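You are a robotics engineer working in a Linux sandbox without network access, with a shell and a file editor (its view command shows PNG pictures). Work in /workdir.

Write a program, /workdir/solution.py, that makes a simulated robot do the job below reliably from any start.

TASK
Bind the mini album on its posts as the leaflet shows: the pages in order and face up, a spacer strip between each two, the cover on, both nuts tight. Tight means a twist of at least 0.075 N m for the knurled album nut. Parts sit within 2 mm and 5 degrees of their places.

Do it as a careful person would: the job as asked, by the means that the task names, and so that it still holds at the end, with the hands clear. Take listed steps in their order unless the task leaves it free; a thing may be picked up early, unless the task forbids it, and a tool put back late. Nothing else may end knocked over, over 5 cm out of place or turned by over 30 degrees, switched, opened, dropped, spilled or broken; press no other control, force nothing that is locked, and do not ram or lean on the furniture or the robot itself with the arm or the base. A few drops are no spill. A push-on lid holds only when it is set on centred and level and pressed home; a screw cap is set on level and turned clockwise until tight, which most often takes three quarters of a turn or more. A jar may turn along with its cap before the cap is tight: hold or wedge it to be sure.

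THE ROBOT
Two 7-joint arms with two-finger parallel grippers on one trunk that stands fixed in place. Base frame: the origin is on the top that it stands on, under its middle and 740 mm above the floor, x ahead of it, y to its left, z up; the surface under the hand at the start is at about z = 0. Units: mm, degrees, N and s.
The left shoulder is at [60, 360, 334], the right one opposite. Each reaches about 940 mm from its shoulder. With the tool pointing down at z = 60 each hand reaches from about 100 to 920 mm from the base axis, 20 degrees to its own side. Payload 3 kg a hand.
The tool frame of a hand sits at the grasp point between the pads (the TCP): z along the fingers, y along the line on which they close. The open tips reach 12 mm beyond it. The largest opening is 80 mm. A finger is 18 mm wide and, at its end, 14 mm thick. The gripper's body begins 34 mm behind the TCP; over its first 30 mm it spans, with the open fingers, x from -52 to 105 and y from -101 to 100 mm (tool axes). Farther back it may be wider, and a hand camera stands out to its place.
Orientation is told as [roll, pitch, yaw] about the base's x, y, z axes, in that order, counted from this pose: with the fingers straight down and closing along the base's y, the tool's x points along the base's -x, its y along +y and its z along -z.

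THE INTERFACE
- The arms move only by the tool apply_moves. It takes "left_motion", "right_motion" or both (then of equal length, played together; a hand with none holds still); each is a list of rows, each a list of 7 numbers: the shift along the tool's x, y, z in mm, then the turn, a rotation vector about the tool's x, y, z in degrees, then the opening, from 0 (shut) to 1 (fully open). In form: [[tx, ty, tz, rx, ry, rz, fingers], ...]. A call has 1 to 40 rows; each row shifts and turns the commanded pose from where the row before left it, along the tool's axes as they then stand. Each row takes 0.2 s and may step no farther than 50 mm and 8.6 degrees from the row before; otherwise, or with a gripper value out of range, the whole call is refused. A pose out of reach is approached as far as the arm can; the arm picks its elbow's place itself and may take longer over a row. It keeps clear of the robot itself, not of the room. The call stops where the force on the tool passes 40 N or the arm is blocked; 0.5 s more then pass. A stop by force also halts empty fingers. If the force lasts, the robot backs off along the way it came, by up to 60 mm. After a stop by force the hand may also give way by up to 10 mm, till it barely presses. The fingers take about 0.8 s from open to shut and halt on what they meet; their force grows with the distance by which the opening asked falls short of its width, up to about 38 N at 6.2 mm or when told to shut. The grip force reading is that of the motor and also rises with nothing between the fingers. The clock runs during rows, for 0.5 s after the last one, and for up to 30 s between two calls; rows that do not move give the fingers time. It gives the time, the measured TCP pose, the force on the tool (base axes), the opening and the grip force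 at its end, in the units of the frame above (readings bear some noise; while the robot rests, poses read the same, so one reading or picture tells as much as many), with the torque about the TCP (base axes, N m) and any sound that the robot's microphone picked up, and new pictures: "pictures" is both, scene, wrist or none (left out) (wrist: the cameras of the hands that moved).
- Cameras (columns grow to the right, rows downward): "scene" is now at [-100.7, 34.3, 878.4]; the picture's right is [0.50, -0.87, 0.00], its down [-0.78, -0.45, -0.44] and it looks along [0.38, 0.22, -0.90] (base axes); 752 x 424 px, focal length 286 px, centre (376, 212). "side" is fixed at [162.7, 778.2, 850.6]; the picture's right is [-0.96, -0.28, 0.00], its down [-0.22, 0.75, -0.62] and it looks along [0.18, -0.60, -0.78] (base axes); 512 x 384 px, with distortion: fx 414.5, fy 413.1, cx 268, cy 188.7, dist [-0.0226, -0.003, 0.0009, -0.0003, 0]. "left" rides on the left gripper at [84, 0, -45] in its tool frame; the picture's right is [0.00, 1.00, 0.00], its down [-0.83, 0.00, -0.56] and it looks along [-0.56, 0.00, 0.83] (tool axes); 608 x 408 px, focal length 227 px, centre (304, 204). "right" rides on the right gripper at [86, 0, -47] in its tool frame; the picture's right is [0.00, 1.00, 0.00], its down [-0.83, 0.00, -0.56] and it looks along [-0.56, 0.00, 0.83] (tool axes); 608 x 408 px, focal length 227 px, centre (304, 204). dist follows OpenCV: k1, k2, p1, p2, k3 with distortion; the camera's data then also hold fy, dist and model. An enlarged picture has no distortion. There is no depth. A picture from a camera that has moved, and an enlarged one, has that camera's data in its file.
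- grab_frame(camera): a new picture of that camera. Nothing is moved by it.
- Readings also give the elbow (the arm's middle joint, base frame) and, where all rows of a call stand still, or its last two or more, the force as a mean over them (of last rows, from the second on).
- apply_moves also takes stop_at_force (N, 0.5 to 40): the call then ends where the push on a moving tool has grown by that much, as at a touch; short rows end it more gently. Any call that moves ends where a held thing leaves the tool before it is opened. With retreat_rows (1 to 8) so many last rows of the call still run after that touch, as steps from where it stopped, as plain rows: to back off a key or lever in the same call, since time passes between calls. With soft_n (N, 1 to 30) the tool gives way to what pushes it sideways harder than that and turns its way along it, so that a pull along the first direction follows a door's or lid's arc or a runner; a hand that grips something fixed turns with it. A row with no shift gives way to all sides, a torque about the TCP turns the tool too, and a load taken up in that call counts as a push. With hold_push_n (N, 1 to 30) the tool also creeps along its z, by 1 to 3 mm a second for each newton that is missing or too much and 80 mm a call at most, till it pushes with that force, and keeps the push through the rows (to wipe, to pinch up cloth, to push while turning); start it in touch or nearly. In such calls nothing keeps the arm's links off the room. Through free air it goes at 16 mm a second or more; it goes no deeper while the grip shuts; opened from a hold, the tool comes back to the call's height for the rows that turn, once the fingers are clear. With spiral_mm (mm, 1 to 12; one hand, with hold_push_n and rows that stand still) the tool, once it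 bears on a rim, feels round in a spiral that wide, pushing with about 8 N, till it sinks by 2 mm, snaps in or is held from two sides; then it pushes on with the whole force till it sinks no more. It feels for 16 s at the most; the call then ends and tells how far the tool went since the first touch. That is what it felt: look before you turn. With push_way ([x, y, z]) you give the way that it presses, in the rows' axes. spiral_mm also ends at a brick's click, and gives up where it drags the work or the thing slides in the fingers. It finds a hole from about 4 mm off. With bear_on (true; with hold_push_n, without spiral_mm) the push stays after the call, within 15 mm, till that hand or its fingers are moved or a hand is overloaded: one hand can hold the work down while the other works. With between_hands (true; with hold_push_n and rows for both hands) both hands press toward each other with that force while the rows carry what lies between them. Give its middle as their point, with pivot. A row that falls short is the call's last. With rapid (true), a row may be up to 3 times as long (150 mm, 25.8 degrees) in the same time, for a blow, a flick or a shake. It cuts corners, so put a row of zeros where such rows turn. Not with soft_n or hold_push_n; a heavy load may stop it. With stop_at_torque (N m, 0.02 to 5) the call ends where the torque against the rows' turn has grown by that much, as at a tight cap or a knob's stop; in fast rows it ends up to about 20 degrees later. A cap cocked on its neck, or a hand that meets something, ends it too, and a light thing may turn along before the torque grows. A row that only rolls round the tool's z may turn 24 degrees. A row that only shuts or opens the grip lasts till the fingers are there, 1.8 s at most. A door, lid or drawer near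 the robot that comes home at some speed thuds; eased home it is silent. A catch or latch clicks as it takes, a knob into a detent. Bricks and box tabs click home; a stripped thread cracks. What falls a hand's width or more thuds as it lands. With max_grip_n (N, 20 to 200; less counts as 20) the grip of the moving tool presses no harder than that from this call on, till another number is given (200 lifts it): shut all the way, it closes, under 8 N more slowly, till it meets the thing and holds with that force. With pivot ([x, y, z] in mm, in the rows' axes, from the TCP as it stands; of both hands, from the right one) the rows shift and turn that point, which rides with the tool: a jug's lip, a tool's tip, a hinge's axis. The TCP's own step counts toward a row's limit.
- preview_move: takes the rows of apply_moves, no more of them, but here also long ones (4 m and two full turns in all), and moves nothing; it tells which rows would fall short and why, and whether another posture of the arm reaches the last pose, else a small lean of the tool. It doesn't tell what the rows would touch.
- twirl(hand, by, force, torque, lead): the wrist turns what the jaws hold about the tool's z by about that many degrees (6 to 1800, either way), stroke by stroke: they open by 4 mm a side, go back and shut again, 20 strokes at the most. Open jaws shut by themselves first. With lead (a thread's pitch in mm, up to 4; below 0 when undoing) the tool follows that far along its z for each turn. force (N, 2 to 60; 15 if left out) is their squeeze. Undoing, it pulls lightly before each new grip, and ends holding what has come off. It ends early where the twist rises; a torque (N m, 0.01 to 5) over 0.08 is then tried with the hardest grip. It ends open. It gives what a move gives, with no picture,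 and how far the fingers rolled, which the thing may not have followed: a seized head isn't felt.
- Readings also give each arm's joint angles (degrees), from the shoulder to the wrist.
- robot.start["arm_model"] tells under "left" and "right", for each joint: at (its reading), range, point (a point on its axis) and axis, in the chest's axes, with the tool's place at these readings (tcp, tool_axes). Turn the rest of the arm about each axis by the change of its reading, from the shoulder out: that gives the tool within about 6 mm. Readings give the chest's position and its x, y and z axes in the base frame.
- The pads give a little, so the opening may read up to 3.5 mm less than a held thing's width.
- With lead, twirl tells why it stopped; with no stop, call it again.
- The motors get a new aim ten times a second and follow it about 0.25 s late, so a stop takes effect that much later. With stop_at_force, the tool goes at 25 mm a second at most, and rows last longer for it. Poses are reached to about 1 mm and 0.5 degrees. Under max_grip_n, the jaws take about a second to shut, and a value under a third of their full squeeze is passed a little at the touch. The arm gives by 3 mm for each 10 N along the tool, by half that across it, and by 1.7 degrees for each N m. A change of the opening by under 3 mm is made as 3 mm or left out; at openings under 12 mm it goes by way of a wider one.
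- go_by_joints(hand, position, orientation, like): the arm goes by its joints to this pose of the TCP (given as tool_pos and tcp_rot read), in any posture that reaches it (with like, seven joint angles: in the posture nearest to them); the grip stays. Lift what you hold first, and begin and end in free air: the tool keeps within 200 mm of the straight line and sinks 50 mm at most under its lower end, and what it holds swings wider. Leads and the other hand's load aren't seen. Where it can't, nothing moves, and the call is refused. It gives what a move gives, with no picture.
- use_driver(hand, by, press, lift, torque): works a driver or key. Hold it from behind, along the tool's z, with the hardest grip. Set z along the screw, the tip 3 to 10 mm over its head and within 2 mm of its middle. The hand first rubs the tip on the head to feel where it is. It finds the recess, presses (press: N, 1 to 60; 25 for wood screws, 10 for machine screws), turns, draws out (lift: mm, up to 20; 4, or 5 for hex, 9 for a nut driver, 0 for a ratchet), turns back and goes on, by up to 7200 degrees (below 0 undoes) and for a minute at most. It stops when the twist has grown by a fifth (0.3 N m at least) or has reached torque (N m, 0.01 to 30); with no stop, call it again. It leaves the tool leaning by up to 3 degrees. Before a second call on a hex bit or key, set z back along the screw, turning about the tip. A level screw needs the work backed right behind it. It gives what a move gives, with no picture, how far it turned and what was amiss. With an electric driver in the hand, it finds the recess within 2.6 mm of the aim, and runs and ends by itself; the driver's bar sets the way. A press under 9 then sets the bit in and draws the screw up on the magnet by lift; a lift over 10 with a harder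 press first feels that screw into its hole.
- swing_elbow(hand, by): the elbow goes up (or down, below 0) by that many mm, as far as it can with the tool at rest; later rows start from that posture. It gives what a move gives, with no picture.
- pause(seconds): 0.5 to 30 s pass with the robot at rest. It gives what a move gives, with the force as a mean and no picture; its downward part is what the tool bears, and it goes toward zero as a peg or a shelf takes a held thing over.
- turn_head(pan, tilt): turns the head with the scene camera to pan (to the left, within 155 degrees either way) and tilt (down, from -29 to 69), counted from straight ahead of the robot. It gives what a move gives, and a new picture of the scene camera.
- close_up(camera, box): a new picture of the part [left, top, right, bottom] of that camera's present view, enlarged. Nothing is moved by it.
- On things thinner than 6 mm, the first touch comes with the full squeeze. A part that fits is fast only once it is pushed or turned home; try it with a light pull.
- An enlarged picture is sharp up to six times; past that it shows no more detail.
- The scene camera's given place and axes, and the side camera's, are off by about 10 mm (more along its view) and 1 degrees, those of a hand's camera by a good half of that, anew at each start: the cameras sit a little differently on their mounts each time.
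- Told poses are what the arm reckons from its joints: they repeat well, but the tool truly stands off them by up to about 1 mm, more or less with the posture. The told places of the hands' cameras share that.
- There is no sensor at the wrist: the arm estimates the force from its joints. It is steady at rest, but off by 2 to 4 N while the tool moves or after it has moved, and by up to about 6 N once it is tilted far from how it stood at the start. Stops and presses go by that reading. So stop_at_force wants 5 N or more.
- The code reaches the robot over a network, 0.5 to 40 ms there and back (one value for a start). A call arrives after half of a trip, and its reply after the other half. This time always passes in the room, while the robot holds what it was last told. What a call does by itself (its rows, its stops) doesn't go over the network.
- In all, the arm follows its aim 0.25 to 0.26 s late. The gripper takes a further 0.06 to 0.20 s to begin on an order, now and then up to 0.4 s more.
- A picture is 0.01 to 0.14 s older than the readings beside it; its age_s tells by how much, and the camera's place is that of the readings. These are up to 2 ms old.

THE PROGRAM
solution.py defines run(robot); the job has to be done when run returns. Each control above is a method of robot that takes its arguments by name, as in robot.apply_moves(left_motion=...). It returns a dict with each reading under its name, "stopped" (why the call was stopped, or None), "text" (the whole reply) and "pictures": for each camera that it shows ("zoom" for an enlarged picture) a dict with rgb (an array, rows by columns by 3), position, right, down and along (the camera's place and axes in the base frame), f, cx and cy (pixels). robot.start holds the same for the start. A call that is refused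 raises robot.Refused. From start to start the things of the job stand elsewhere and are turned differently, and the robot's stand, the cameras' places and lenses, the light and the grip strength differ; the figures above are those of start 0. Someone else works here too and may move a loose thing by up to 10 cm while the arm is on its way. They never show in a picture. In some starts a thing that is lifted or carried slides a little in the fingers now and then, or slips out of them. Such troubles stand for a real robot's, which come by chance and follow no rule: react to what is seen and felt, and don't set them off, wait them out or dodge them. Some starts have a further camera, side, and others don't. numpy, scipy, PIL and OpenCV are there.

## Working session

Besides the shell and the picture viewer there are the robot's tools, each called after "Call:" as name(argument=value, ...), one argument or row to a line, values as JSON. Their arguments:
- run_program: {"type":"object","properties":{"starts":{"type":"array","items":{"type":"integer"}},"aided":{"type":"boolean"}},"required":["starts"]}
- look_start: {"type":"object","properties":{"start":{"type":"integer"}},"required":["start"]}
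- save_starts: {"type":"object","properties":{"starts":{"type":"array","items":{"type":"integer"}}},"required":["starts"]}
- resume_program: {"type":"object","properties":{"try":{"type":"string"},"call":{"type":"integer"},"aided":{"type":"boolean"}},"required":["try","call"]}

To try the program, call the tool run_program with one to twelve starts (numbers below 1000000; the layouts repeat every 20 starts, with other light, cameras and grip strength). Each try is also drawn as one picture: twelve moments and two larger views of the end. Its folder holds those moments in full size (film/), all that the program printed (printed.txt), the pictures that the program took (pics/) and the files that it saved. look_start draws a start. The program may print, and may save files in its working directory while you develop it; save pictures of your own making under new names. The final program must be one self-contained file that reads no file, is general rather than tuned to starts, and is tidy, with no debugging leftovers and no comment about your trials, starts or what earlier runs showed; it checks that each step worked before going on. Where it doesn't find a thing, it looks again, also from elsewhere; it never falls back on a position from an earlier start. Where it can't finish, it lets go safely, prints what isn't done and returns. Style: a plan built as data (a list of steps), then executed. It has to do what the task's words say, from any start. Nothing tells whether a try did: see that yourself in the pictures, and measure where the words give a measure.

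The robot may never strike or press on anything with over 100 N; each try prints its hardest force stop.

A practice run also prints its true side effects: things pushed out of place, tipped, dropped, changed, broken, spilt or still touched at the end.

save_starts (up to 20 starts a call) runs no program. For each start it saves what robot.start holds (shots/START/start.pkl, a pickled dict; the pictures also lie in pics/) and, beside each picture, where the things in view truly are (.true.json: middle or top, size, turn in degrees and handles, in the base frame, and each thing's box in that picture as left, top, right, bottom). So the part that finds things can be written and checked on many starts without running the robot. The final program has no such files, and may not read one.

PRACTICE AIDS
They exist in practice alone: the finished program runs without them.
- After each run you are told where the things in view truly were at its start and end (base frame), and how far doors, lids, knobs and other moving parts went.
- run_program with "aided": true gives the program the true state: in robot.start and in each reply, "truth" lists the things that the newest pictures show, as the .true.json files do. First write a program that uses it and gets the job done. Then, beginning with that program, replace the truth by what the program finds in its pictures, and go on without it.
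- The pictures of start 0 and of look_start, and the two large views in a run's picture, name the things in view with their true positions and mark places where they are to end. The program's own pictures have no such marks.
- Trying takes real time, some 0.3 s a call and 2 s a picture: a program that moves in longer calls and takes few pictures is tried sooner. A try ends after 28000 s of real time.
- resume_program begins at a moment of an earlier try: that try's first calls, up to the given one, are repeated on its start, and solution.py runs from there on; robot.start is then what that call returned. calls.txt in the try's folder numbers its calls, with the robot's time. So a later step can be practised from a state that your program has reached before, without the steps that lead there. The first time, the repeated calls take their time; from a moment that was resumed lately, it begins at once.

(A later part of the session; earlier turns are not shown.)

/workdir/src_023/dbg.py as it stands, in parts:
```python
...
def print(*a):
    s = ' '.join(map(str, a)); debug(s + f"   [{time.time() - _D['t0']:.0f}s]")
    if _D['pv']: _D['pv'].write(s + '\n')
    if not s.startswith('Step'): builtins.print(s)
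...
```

Call:
resume_program(
  try="029_start15206",
  call=395,
)

```text
start 15206: the program ran to its end; ended at 465 s after 0 calls; force stops 1, the hardest at 40 N; side effects: none; picture: runs/038_start15206/film.png
truly, at the start (base frame, mm): blue album page middle [290.0, 80.0, 18.0], turned -90.0 degrees; spacer strip middle [285.0, 565.0, 16.0], turned 0.0 degrees; pink album page middle [205.0, 460.0, 18.0], turned -90.0 degrees; spacer strip middle [285.0, -25.0, 16.0], turned 0.0 degrees; green album page middle [375.0, 460.0, 18.0], turned -90.0 degrees; spacer strip middle [285.0, 615.0, 16.0], turned 0.0 degrees; yellow album page middle [205.0, 80.0, 18.0], turned -90.0 degrees; spacer strip middle [285.0, -75.0, 16.0], turned 0.0 degrees; purple album page middle [290.0, 460.0, 16.0], turned -90.0 degrees; rose-print album cover middle [375.0, 80.0, 16.0], turned -90.0 degrees; knurled album nut middle [330.0, 310.0, 12.0], turned -90.0 degrees; knurled album nut middle [330.0, 230.0, 12.0], turned -90.0 degrees; mini album leaflet middle [564.0, 252.0, 133.0], turned -92.0 degrees; grey craft board middle [300.0, 270.0, 7.0], turned -90.0 degrees; album back with posts middle [230.0, 270.0, 30.0], turned -90.0 degrees
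truly, at the end (base frame, mm): blue album page middle [230.0, 271.0, 15.0], turned -90.0 degrees; pink album page middle [230.0, 270.0, 22.0], turned -90.0 degrees; spacer strip middle [249.0, 270.0, 23.0], turned 90.0 degrees; green album page middle [289.0, 82.0, 18.0], turned -89.0 degrees; spacer strip middle [285.0, 615.0, 16.0], turned 0.0 degrees; yellow album page middle [205.0, 80.0, 18.0], turned -90.0 degrees; spacer strip middle [285.0, -75.0, 16.0], turned 0.0 degrees; purple album page middle [290.0, 460.0, 16.0], turned -90.0 degrees; rose-print album cover middle [375.0, 80.0, 16.0], turned -90.0 degrees; knurled album nut middle [330.0, 310.0, 12.0], turned -90.0 degrees; knurled album nut middle [330.0, 230.0, 12.0], turned -90.0 degrees; keepsake box middle [295.0, -350.0, 24.0], turned -90.0 degrees; keepsake lid middle [540.0, -350.0, 19.0], turned -90.0 degrees; mini album leaflet middle [564.0, 252.0, 133.0], turned -92.0 degrees
time: 464.5
left_tool_pos: [409.7, -111.0, 279.7]
left_tcp_rot: [0.4, 0.2, -45.1]
left_force: [-1.7, 1.3, 0.1]
left_ft_torque: [-0.17, -0.18, -0.14]
left_gripper_width: 80.2
left_grip_force: 0.0
left_joint angles: [-71.2, -18.0, 120.8, 113.5, 17.6, 58.6, -3.8]
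left_elbow: [82.8, 207.0, 621.9]
right_tool_pos: [329.9, -619.9, 299.8]
right_tcp_rot: [-0.2, 0.1, -45.0]
right_force: [1.8, -0.2, 0.1]
right_ft_torque: [0.07, 0.1, 0.19]
right_gripper_width: 79.4
right_grip_force: 0.1
right_joint angles: [-43.9, -28.5, 0.0, 152.2, -0.2, 56.4, 1.2]
right_elbow: [2.8, -306.1, 651.0]
left joints allow a turn about the tool's z of: [210.0, -140.0]
chest position: [-0.1, 0.0, 333.9]
chest axes: [[1.0, 0.0, 0.0], [0.0, 1.0, 0.0], [0.0, 0.0, 1.0]]
head pan, tilt: [23.1, 64.1]
stops so far: 1, the hardest at 40 N
```

Call:
resume_program(
  try="029_start15206",
  call=384,
)

```text
start 15206: the program ran to its end; ended at 452 s after 0 calls; force stops 0; side effects: album green is still touched; picture: runs/039_start15206/film.png
truly, at the start (base frame, mm): blue album page middle [290.0, 80.0, 18.0], turned -90.0 degrees; spacer strip middle [285.0, 565.0, 16.0], turned 0.0 degrees; pink album page middle [205.0, 460.0, 18.0], turned -90.0 degrees; spacer strip middle [285.0, -25.0, 16.0], turned 0.0 degrees; green album page middle [375.0, 460.0, 18.0], turned -90.0 degrees; spacer strip middle [285.0, 615.0, 16.0], turned 0.0 degrees; yellow album page middle [205.0, 80.0, 18.0], turned -90.0 degrees; spacer strip middle [285.0, -75.0, 16.0], turned 0.0 degrees; purple album page middle [290.0, 460.0, 16.0], turned -90.0 degrees; rose-print album cover middle [375.0, 80.0, 16.0], turned -90.0 degrees; knurled album nut middle [330.0, 310.0, 12.0], turned -90.0 degrees; knurled album nut middle [330.0, 230.0, 12.0], turned -90.0 degrees; mini album leaflet middle [564.0, 252.0, 133.0], turned -92.0 degrees; grey craft board middle [300.0, 270.0, 7.0], turned -90.0 degrees; album back with posts middle [230.0, 270.0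, 30.0], turned -90.0 degrees
truly, at the end (base frame, mm): blue album page middle [230.0, 271.0, 15.0], turned -90.0 degrees; pink album page middle [230.0, 270.0, 22.0], turned -90.0 degrees; spacer strip middle [249.0, 270.0, 23.0], turned 90.0 degrees; green album page middle [290.0, 81.0, 42.0], turned -89.0 degrees; spacer strip middle [285.0, 615.0, 16.0], turned 0.0 degrees; yellow album page middle [205.0, 80.0, 18.0], turned -90.0 degrees; spacer strip middle [285.0, -75.0, 16.0], turned 0.0 degrees; purple album page middle [290.0, 460.0, 16.0], turned -90.0 degrees; rose-print album cover middle [375.0, 80.0, 16.0], turned -90.0 degrees; knurled album nut middle [330.0, 310.0, 12.0], turned -90.0 degrees; knurled album nut middle [330.0, 230.0, 12.0], turned -90.0 degrees; grey craft board middle [300.0, 270.0, 7.0], turned -90.0 degrees; album back with posts middle [230.0, 271.0, 30.0], turned -90.0 degrees; mini album leaflet middle [564.0, 252.0, 133.0], turned -92.0 degrees; keepsake box middle [295.0, -350.0, 24.0], turned -90.0 degrees
time: 452.3
left_tool_pos: [289.7, 79.7, 47.9]
left_tcp_rot: [-0.2, 0.1, 90.1]
left_force: [-1.3, 0.7, 1.2]
left_ft_torque: [-0.16, -0.16, -0.07]
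left_gripper_width: 53.2
left_grip_force: 26.9
left_joint angles: [-62.0, -24.9, 127.3, 155.1, 66.1, 21.4, 93.6]
left_elbow: [33.8, 172.0, 599.9]
right_tool_pos: [329.9, -619.9, 299.8]
right_tcp_rot: [-0.2, 0.1, -45.0]
right_force: [2.0, -0.2, 0.2]
right_ft_torque: [0.11, 0.06, 0.24]
right_gripper_width: 79.4
right_grip_force: 0.1
right_joint angles: [-43.9, -28.5, 0.0, 152.2, -0.2, 56.4, 1.2]
right_elbow: [2.8, -306.1, 651.0]
left joints allow a turn about the tool's z of: [330.0, -30.0]
chest position: [-0.1, 0.0, 333.9]
chest axes: [[1.0, 0.0, 0.0], [0.0, 1.0, 0.0], [0.0, 0.0, 1.0]]
head pan, tilt: [23.1, 64.1]
```

Call:
resume_program(
  try="029_start15206",
  call=393,
)

```text
start 15206: the program ran to its end; ended at 460 s after 0 calls; force stops 1, the hardest at 40 N; side effects: none; picture: runs/040_start15206/film.png
truly, at the start (base frame, mm): blue album page middle [290.0, 80.0, 18.0], turned -90.0 degrees; spacer strip middle [285.0, 565.0, 16.0], turned 0.0 degrees; pink album page middle [205.0, 460.0, 18.0], turned -90.0 degrees; spacer strip middle [285.0, -25.0, 16.0], turned 0.0 degrees; green album page middle [375.0, 460.0, 18.0], turned -90.0 degrees; spacer strip middle [285.0, 615.0, 16.0], turned 0.0 degrees; yellow album page middle [205.0, 80.0, 18.0], turned -90.0 degrees; spacer strip middle [285.0, -75.0, 16.0], turned 0.0 degrees; purple album page middle [290.0, 460.0, 16.0], turned -90.0 degrees; rose-print album cover middle [375.0, 80.0, 16.0], turned -90.0 degrees; knurled album nut middle [330.0, 310.0, 12.0], turned -90.0 degrees; knurled album nut middle [330.0, 230.0, 12.0], turned -90.0 degrees; mini album leaflet middle [564.0, 252.0, 133.0], turned -92.0 degrees; grey craft board middle [300.0, 270.0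, 7.0], turned -90.0 degrees; album back with posts middle [230.0, 270.0, 30.0], turned -90.0 degrees
truly, at the end (base frame, mm): pink album page middle [230.0, 270.0, 22.0], turned -90.0 degrees; spacer strip middle [249.0, 270.0, 23.0], turned 90.0 degrees; green album page middle [289.0, 82.0, 18.0], turned -89.0 degrees; spacer strip middle [285.0, 615.0, 16.0], turned 0.0 degrees; yellow album page middle [205.0, 80.0, 18.0], turned -90.0 degrees; spacer strip middle [285.0, -75.0, 16.0], turned 0.0 degrees; purple album page middle [290.0, 460.0, 16.0], turned -90.0 degrees; grey craft board middle [300.0, 270.0, 7.0], turned -90.0 degrees; album back with posts middle [230.0, 271.0, 30.0], turned -90.0 degrees; mini album leaflet middle [564.0, 252.0, 133.0], turned -92.0 degrees; keepsake box middle [295.0, -350.0, 24.0], turned -90.0 degrees
time: 459.7
left_tool_pos: [289.8, 81.0, 85.4]
left_tcp_rot: [-0.3, 0.4, 90.0]
left_force: [0.2, 0.5, -2.0]
left_ft_torque: [-0.07, 0.07, -0.21]
left_gripper_width: 64.2
left_grip_force: 0.0
left_joint angles: [-46.1, -18.0, 108.4, 159.3, 50.7, 22.1, 104.7]
left_elbow: [31.8, 218.0, 626.9]
right_tool_pos: [329.9, -619.8, 299.8]
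right_tcp_rot: [-0.2, 0.1, -45.0]
right_force: [1.9, -0.1, 0.3]
right_ft_torque: [0.06, 0.11, 0.19]
right_gripper_width: 79.4
right_grip_force: 0.1
right_joint angles: [-43.9, -28.5, 0.0, 152.2, -0.2, 56.5, 1.2]
right_elbow: [3.8, -306.1, 651.0]
left joints allow a turn about the tool's z of: [340.0, -20.0]
chest position: [-0.1, 0.0, 333.9]
chest axes: [[1.0, 0.0, 0.0], [0.0, 1.0, 0.0], [0.0, 0.0, 1.0]]
head pan, tilt: [23.1, 64.1]
stops so far: 1, the hardest at 40 N
```

Call:
resume_program(
  try="029_start15206",
  call=390,
)

```text
start 15206: the program ran to its end; ended at 456 s after 0 calls; force stops 1, the hardest at 40 N; side effects: album green is still touched; picture: runs/041_start15206/film.png
truly, at the start (base frame, mm): blue album page middle [290.0, 80.0, 18.0], turned -90.0 degrees; spacer strip middle [285.0, 565.0, 16.0], turned 0.0 degrees; pink album page middle [205.0, 460.0, 18.0], turned -90.0 degrees; spacer strip middle [285.0, -25.0, 16.0], turned 0.0 degrees; green album page middle [375.0, 460.0, 18.0], turned -90.0 degrees; spacer strip middle [285.0, 615.0, 16.0], turned 0.0 degrees; yellow album page middle [205.0, 80.0, 18.0], turned -90.0 degrees; spacer strip middle [285.0, -75.0, 16.0], turned 0.0 degrees; purple album page middle [290.0, 460.0, 16.0], turned -90.0 degrees; rose-print album cover middle [375.0, 80.0, 16.0], turned -90.0 degrees; knurled album nut middle [330.0, 310.0, 12.0], turned -90.0 degrees; knurled album nut middle [330.0, 230.0, 12.0], turned -90.0 degrees; mini album leaflet middle [564.0, 252.0, 133.0], turned -92.0 degrees; grey craft board middle [300.0, 270.0, 7.0], turned -90.0 degrees; album back with posts middle [230.0, 270.0, 30.0], turned -90.0 degrees
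truly, at the end (base frame, mm): green album page middle [289.0, 83.0, 18.0], turned -89.0 degrees; spacer strip middle [285.0, 615.0, 16.0], turned 0.0 degrees; yellow album page middle [205.0, 80.0, 18.0], turned -90.0 degrees; spacer strip middle [285.0, -75.0, 16.0], turned 0.0 degrees; purple album page middle [290.0, 460.0, 16.0], turned -90.0 degrees; grey craft board middle [300.0, 270.0, 7.0], turned -90.0 degrees; mini album leaflet middle [564.0, 252.0, 133.0], turned -92.0 degrees; keepsake box middle [295.0, -350.0, 24.0], turned -90.0 degrees
time: 456.2
left_tool_pos: [289.3, 81.0, 23.5]
left_tcp_rot: [-0.4, 0.3, 90.0]
left_force: [-1.3, 0.5, 1.3]
left_ft_torque: [-0.03, -0.05, -0.08]
left_gripper_width: 53.2
left_grip_force: 26.9
left_joint angles: [-68.9, -29.1, 135.6, 152.6, 75.4, 20.3, 86.1]
left_elbow: [39.8, 148.0, 581.9]
right_tool_pos: [329.9, -619.9, 299.8]
right_tcp_rot: [-0.2, 0.1, -45.0]
right_force: [1.6, -0.2, 0.2]
right_ft_torque: [0.07, 0.07, 0.19]
right_gripper_width: 79.4
right_grip_force: 0.1
right_joint angles: [-43.9, -28.5, 0.0, 152.2, -0.2, 56.4, 1.2]
right_elbow: [3.8, -306.1, 651.0]
left joints allow a turn about the tool's z of: [310.0, -30.0]
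chest position: [-0.1, 0.0, 333.9]
chest axes: [[1.0, 0.0, 0.0], [0.0, 1.0, 0.0], [0.0, 0.0, 1.0]]
head pan, tilt: [23.1, 64.1]
stops so far: 1, the hardest at 40 N
stopped in row 6 (left hand): the force on the tool passed its limit at 40 N (the readings are from after the stop); the commanded pose is now the measured one
```

```bash
cd /workdir && cat > solution.py <<'EOF'
def run(robot):
    def move(rows, **kw):
        r = robot.apply_moves(left_motion=rows, **kw)
        return r
    for pace in (1.5, 1.5, 1.5, 1.5, 3, 3, 3, 3):
        n = round(19.5 / pace)
        r = move([[0, 0, 19.5 / n, 0, 0, 0, 0]] * n, stop_at_force=6)
        print(pace, r["left_tool_pos"], r["left_force"], r["left_gripper_width"], (r["stopped"] or "")[:95])
        move([[0, 0, -6, 0, 0, 0, 0]] * 2)
EOF
```

```text
(no output)
```

Call:
resume_program(
  try="029_start15206",
  call=389,
)

```text
start 15206: the program ran to its end; ended at 479 s after 16 calls; force stops 1, the hardest at 40 N; side effects: album green is still touched; picture: runs/042_start15206/film.png
truly, at the start (base frame, mm): blue album page middle [290.0, 80.0, 18.0], turned -90.0 degrees; spacer strip middle [285.0, 565.0, 16.0], turned 0.0 degrees; pink album page middle [205.0, 460.0, 18.0], turned -90.0 degrees; spacer strip middle [285.0, -25.0, 16.0], turned 0.0 degrees; green album page middle [375.0, 460.0, 18.0], turned -90.0 degrees; spacer strip middle [285.0, 615.0, 16.0], turned 0.0 degrees; yellow album page middle [205.0, 80.0, 18.0], turned -90.0 degrees; spacer strip middle [285.0, -75.0, 16.0], turned 0.0 degrees; purple album page middle [290.0, 460.0, 16.0], turned -90.0 degrees; rose-print album cover middle [375.0, 80.0, 16.0], turned -90.0 degrees; knurled album nut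 middle [330.0, 310.0, 12.0], turned -90.0 degrees; knurled album nut middle [330.0, 230.0, 12.0], turned -90.0 degrees; mini album leaflet middle [564.0, 252.0, 133.0], turned -92.0 degrees; grey craft board middle [300.0, 270.0, 7.0], turned -90.0 degrees; album back with posts middle [230.0, 270.0, 30.0], turned -90.0 degrees
truly, at the end (base frame, mm): green album page middle [289.0, 82.0, 29.0], turned -89.0 degrees; spacer strip middle [285.0, 615.0, 16.0], turned 0.0 degrees; yellow album page middle [205.0, 80.0, 18.0], turned -90.0 degrees; spacer strip middle [285.0, -75.0, 16.0], turned 0.0 degrees; purple album page middle [290.0, 460.0, 16.0], turned -90.0 degrees; grey craft board middle [300.0, 270.0, 7.0], turned -90.0 degrees; mini album leaflet middle [564.0, 252.0, 133.0], turned -92.0 degrees; keepsake box middle [295.0, -350.0, 24.0], turned -90.0 degrees
1.5 [289.6, 80.3, 23.5] [-0.6, 0.5, -0.5] 53.2 stopped in row 10 (left hand): the force on the tool changed by as much as was asked; the comma
1.5 [289.5, 80.3, 23.6] [0.1, 0.9, 0.1] 53.2 stopped in row 10 (left hand): the force on the tool changed by as much as was asked; the comma
1.5 [289.5, 80.3, 23.6] [-0.3, 0.9, 0.1] 53.2 stopped in row 10 (left hand): the force on the tool changed by as much as was asked; the comma
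1.5 [289.9, 80.6, 23.8] [-1.5, 0.8, -1.1] 52.8 stopped in row 11 (left hand): the force on the tool changed by as much as was asked; the comma
3 [289.9, 80.3, 23.6] [-0.6, 0.6, 0.2] 53.2 stopped in row 6 (left hand): the force on the tool changed by as much as was asked; the comman
3 [289.6, 80.3, 23.8] [-0.5, 0.2, 0.3] 52.8 stopped in row 6 (left hand): the force on the tool changed by as much as was asked; the comman
3 [289.3, 80.6, 23.6] [-1.5, 1.6, 1.2] 52.8 stopped in row 6 (left hand): the force on the tool passed its limit at 40 N (the readings are 
3 [289.2, 80.2, 23.3] [-0.4, 1.8, 1.6] 52.8 stopped in row 6 (left hand): the force on the tool changed by as much as was asked; the comman
```

```bash
cd /workdir && cat > solution.py <<'EOF'
import numpy as np
def run(robot):
    rng = np.random.default_rng(0)
    stats = {}
    for i in range(90):
        pace = (1.5, 2, 3)[i % 3]
        r = robot.apply_moves(left_motion=[[0, 0, pace, 0, 0, 0, 0]] * int(round(21 / pace)), stop_at_force=6)
        hard = "limit" in (r["stopped"] or "")
        stats.setdefault(pace, []).append((hard, r["left_tool_pos"][2], r["stopped"] is None))
        x, y, _ = r["left_tool_pos"]
        robot.apply_moves(left_motion=[[0, 0, -6 - rng.uniform(-0.7, 0.7), 0, 0, 0, 0]] * 2)
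    for pace, s in stats.items():
        s = np.array(s, float)
        print(pace, "hard", int(s[:, 0].sum()), "of", len(s), "z", s[:, 1].min(), s[:, 1].max(), "no stop", int(s[:, 2].sum()))
EOF
```

```text
(no output)
```

Call:
resume_program(
  try="029_start15206",
  call=389,
)

```text
start 15206: the program ran to its end; ended at 730 s after 180 calls; force stops 18, the hardest at 40 N; side effects: album green is still touched; picture: runs/043_start15206/film.png
truly, at the start (base frame, mm): blue album page middle [290.0, 80.0, 18.0], turned -90.0 degrees; spacer strip middle [285.0, 565.0, 16.0], turned 0.0 degrees; pink album page middle [205.0, 460.0, 18.0], turned -90.0 degrees; spacer strip middle [285.0, -25.0, 16.0], turned 0.0 degrees; green album page middle [375.0, 460.0, 18.0], turned -90.0 degrees; spacer strip middle [285.0, 615.0, 16.0], turned 0.0 degrees; yellow album page middle [205.0, 80.0, 18.0], turned -90.0 degrees; spacer strip middle [285.0, -75.0, 16.0], turned 0.0 degrees; purple album page middle [290.0, 460.0, 16.0], turned -90.0 degrees; rose-print album cover middle [375.0, 80.0, 16.0], turned -90.0 degrees; knurled album nut middle [330.0, 310.0, 12.0], turned -90.0 degrees; knurled album nut middle [330.0, 230.0, 12.0], turned -90.0 degrees; mini album leaflet middle [564.0, 252.0, 133.0], turned -92.0 degrees; grey craft board middle [300.0, 270.0, 7.0], turned -90.0 degrees; album back with posts middle [230.0, 270.0, 30.0], turned -90.0 degrees
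truly, at the end (base frame, mm): blue album page middle [230.0, 271.0, 15.0], turned -90.0 degrees; spacer strip middle [248.0, 271.0, 16.0], turned 90.0 degrees; pink album page middle [230.0, 270.0, 22.0], turned -90.0 degrees; spacer strip middle [249.0, 270.0, 23.0], turned 90.0 degrees; green album page middle [288.0, 80.0, 30.0], turned -90.0 degrees; spacer strip middle [285.0, 615.0, 16.0], turned 0.0 degrees; yellow album page middle [205.0, 80.0, 18.0], turned -90.0 degrees; rose-print album cover middle [375.0, 80.0, 16.0], turned -90.0 degrees; knurled album nut middle [330.0, 310.0, 12.0], turned -90.0 degrees; knurled album nut middle [330.0, 230.0, 12.0], turned -90.0 degrees; grey craft board middle [300.0, 270.0, 7.0], turned -90.0 degrees; album back with posts middle [230.0, 270.0, 30.0], turned -90.0 degrees; mini album leaflet middle [564.0, 252.0, 133.0], turned -92.0 degrees; keepsake box middle [295.0, -350.0, 24.0], turned -90.0 degrees
1.5 hard 5 of 30 z 23.2 24.0 no stop 0
2 hard 5 of 30 z 23.3 24.0 no stop 0
3 hard 8 of 30 z 23.4 24.0 no stop 0
```

```bash
cd /workdir && cat > solution.py <<'EOF'
import numpy as np
def run(robot):
    rng = np.random.default_rng(1)
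    r = robot.start
    def to(z):
        d = r["left_tool_pos"][2] - z
        return robot.apply_moves(left_motion=[[0, 0, d / 2, 0, 0, 0, 0]] * 2)
    r = to(26)
    for i in range(14):
        r = robot.apply_moves(left_motion=[[0, 0, 0.5, 0, 0, 0, 0]])
        print("step", r["left_tool_pos"], r["left_tcp_rot"], r["left_force"], r["left_ft_torque"], r["left_gripper_width"], (r["stopped"] or "")[:70])
        if r["left_force"][2] > 12 or r["stopped"]: break
    stats = {}
    for i in range(60):
        pace = (0.3, 0.6, 1.0)[i % 3]
        r = to(26.5 + rng.uniform(0, 1))
        t = r["time"]
        r = robot.apply_moves(left_motion=[[0, 0, pace, 0, 0, 0, 0]] * int(round(9 / pace)), stop_at_force=6)
        hard = "limit" in (r["stopped"] or "")
        stats.setdefault(pace, []).append((hard, r["left_tool_pos"][2], r["stopped"] is None))
        if hard: print(pace, r["left_tool_pos"], r["left_tcp_rot"], r["left_force"], round(r["time"] - t, 1), r["stopped"][:20])
    for pace, s in stats.items():
        s = np.array(s, float)
        print(pace, "hard", int(s[:, 0].sum()), "of", len(s), "z", s[:, 1].min(), s[:, 1].max(), "no stop", int(s[:, 2].sum()))
    robot.close_up(camera="left", box=[180, 100, 430, 300])
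EOF
```

```text
(no output)
```

Call:
resume_program(
  try="029_start15206",
  call=389,
)

```text
start 15206: the program ran to its end; ended at 666 s after 128 calls; force stops 4, the hardest at 40 N; side effects: album green is still touched; picture: runs/044_start15206/film.png
truly, at the start (base frame, mm): blue album page middle [290.0, 80.0, 18.0], turned -90.0 degrees; spacer strip middle [285.0, 565.0, 16.0], turned 0.0 degrees; pink album page middle [205.0, 460.0, 18.0], turned -90.0 degrees; spacer strip middle [285.0, -25.0, 16.0], turned 0.0 degrees; green album page middle [375.0, 460.0, 18.0], turned -90.0 degrees; spacer strip middle [285.0, 615.0, 16.0], turned 0.0 degrees; yellow album page middle [205.0, 80.0, 18.0], turned -90.0 degrees; spacer strip middle [285.0, -75.0, 16.0], turned 0.0 degrees; purple album page middle [290.0, 460.0, 16.0], turned -90.0 degrees; rose-print album cover middle [375.0, 80.0, 16.0], turned -90.0 degrees; knurled album nut middle [330.0, 310.0, 12.0], turned -90.0 degrees; knurled album nut middle [330.0, 230.0, 12.0], turned -90.0 degrees; mini album leaflet middle [564.0, 252.0, 133.0], turned -92.0 degrees; grey craft board middle [300.0, 270.0, 7.0], turned -90.0 degrees; album back with posts middle [230.0, 270.0, 30.0], turned -90.0 degrees
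truly, at the end (base frame, mm): blue album page middle [230.0, 271.0, 15.0], turned -90.0 degrees; spacer strip middle [248.0, 271.0, 16.0], turned 90.0 degrees; pink album page middle [230.0, 270.0, 22.0], turned -90.0 degrees; spacer strip middle [249.0, 270.0, 23.0], turned 90.0 degrees; green album page middle [289.0, 83.0, 18.0], turned -90.0 degrees; spacer strip middle [285.0, 615.0, 16.0], turned 0.0 degrees; yellow album page middle [205.0, 80.0, 18.0], turned -90.0 degrees; spacer strip middle [285.0, -75.0, 16.0], turned 0.0 degrees; rose-print album cover middle [375.0, 80.0, 16.0], turned -90.0 degrees; knurled album nut middle [330.0, 310.0, 12.0], turned -90.0 degrees; knurled album nut middle [330.0, 230.0, 12.0], turned -90.0 degrees; grey craft board middle [300.0, 270.0, 7.0], turned -90.0 degrees; album back with posts middle [230.0, 271.0, 30.0], turned -90.0 degrees; mini album leaflet middle [564.0, 252.0, 133.0], turned -92.0 degrees; keepsake box middle [295.0, -350.0, 24.0], turned -90.0 degrees
step [289.5, 80.6, 25.1] [-0.4, 0.3, 90.0] [-1.4, 0.8, 1.0] [-0.13, 0.03, -0.14] 53.2 
step [289.4, 80.4, 25.2] [-0.4, 0.3, 90.0] [-1.4, 0.8, 0.9] [-0.14, 0.03, -0.13] 53.2 
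step [289.4, 80.4, 25.2] [-0.4, 0.3, 90.0] [-1.4, 0.8, 0.9] [-0.13, 0.04, -0.13] 53.2 
step [289.7, 80.6, 24.4] [-0.4, 0.3, 90.0] [-1.3, 0.7, 0.7] [-0.09, 0.05, -0.15] 53.2 
step [289.6, 80.5, 24.5] [-0.4, 0.3, 90.0] [-1.3, 0.7, 0.7] [-0.1, 0.06, -0.16] 52.8 
step [289.6, 80.6, 23.9] [-0.3, 0.3, 90.0] [-0.7, 1.4, -0.8] [-0.15, 0.01, -0.06] 53.2 stopped in row 1 (left hand): the force on the tool passed its limit a
0.6 [289.5, 80.8, 23.8] [-0.3, 0.3, 90.0] [-1.8, 0.7, -1.5] 2.2 stopped in row 9 (le
0.6 [289.5, 81.6, 23.8] [-0.3, 0.3, 90.0] [-1.0, 0.7, -0.4] 1.9 stopped in row 8 (le
1.0 [289.7, 81.5, 23.6] [-0.4, 0.4, 90.0] [0.0, 0.6, 0.2] 1.8 stopped in row 7 (le
0.3 hard 0 of 20 z 23.5 23.7 no stop 0
0.6 hard 2 of 20 z 23.4 23.8 no stop 0
1.0 hard 1 of 20 z 23.4 23.8 no stop 0
```

```bash
cd /workdir && cp dev/final_027.py solution.py && cmp solution.py dev/final_027.py && python3 -c "import solution" && ls runs | grep -E 'start(20010|21011|22012|23013|24014|25015|26016|27017|28000|29003|30005|31007)$'; df -h /workdir | tail -1
```

```text
/dev/vda        252G  5.1G   77G   7% /
```

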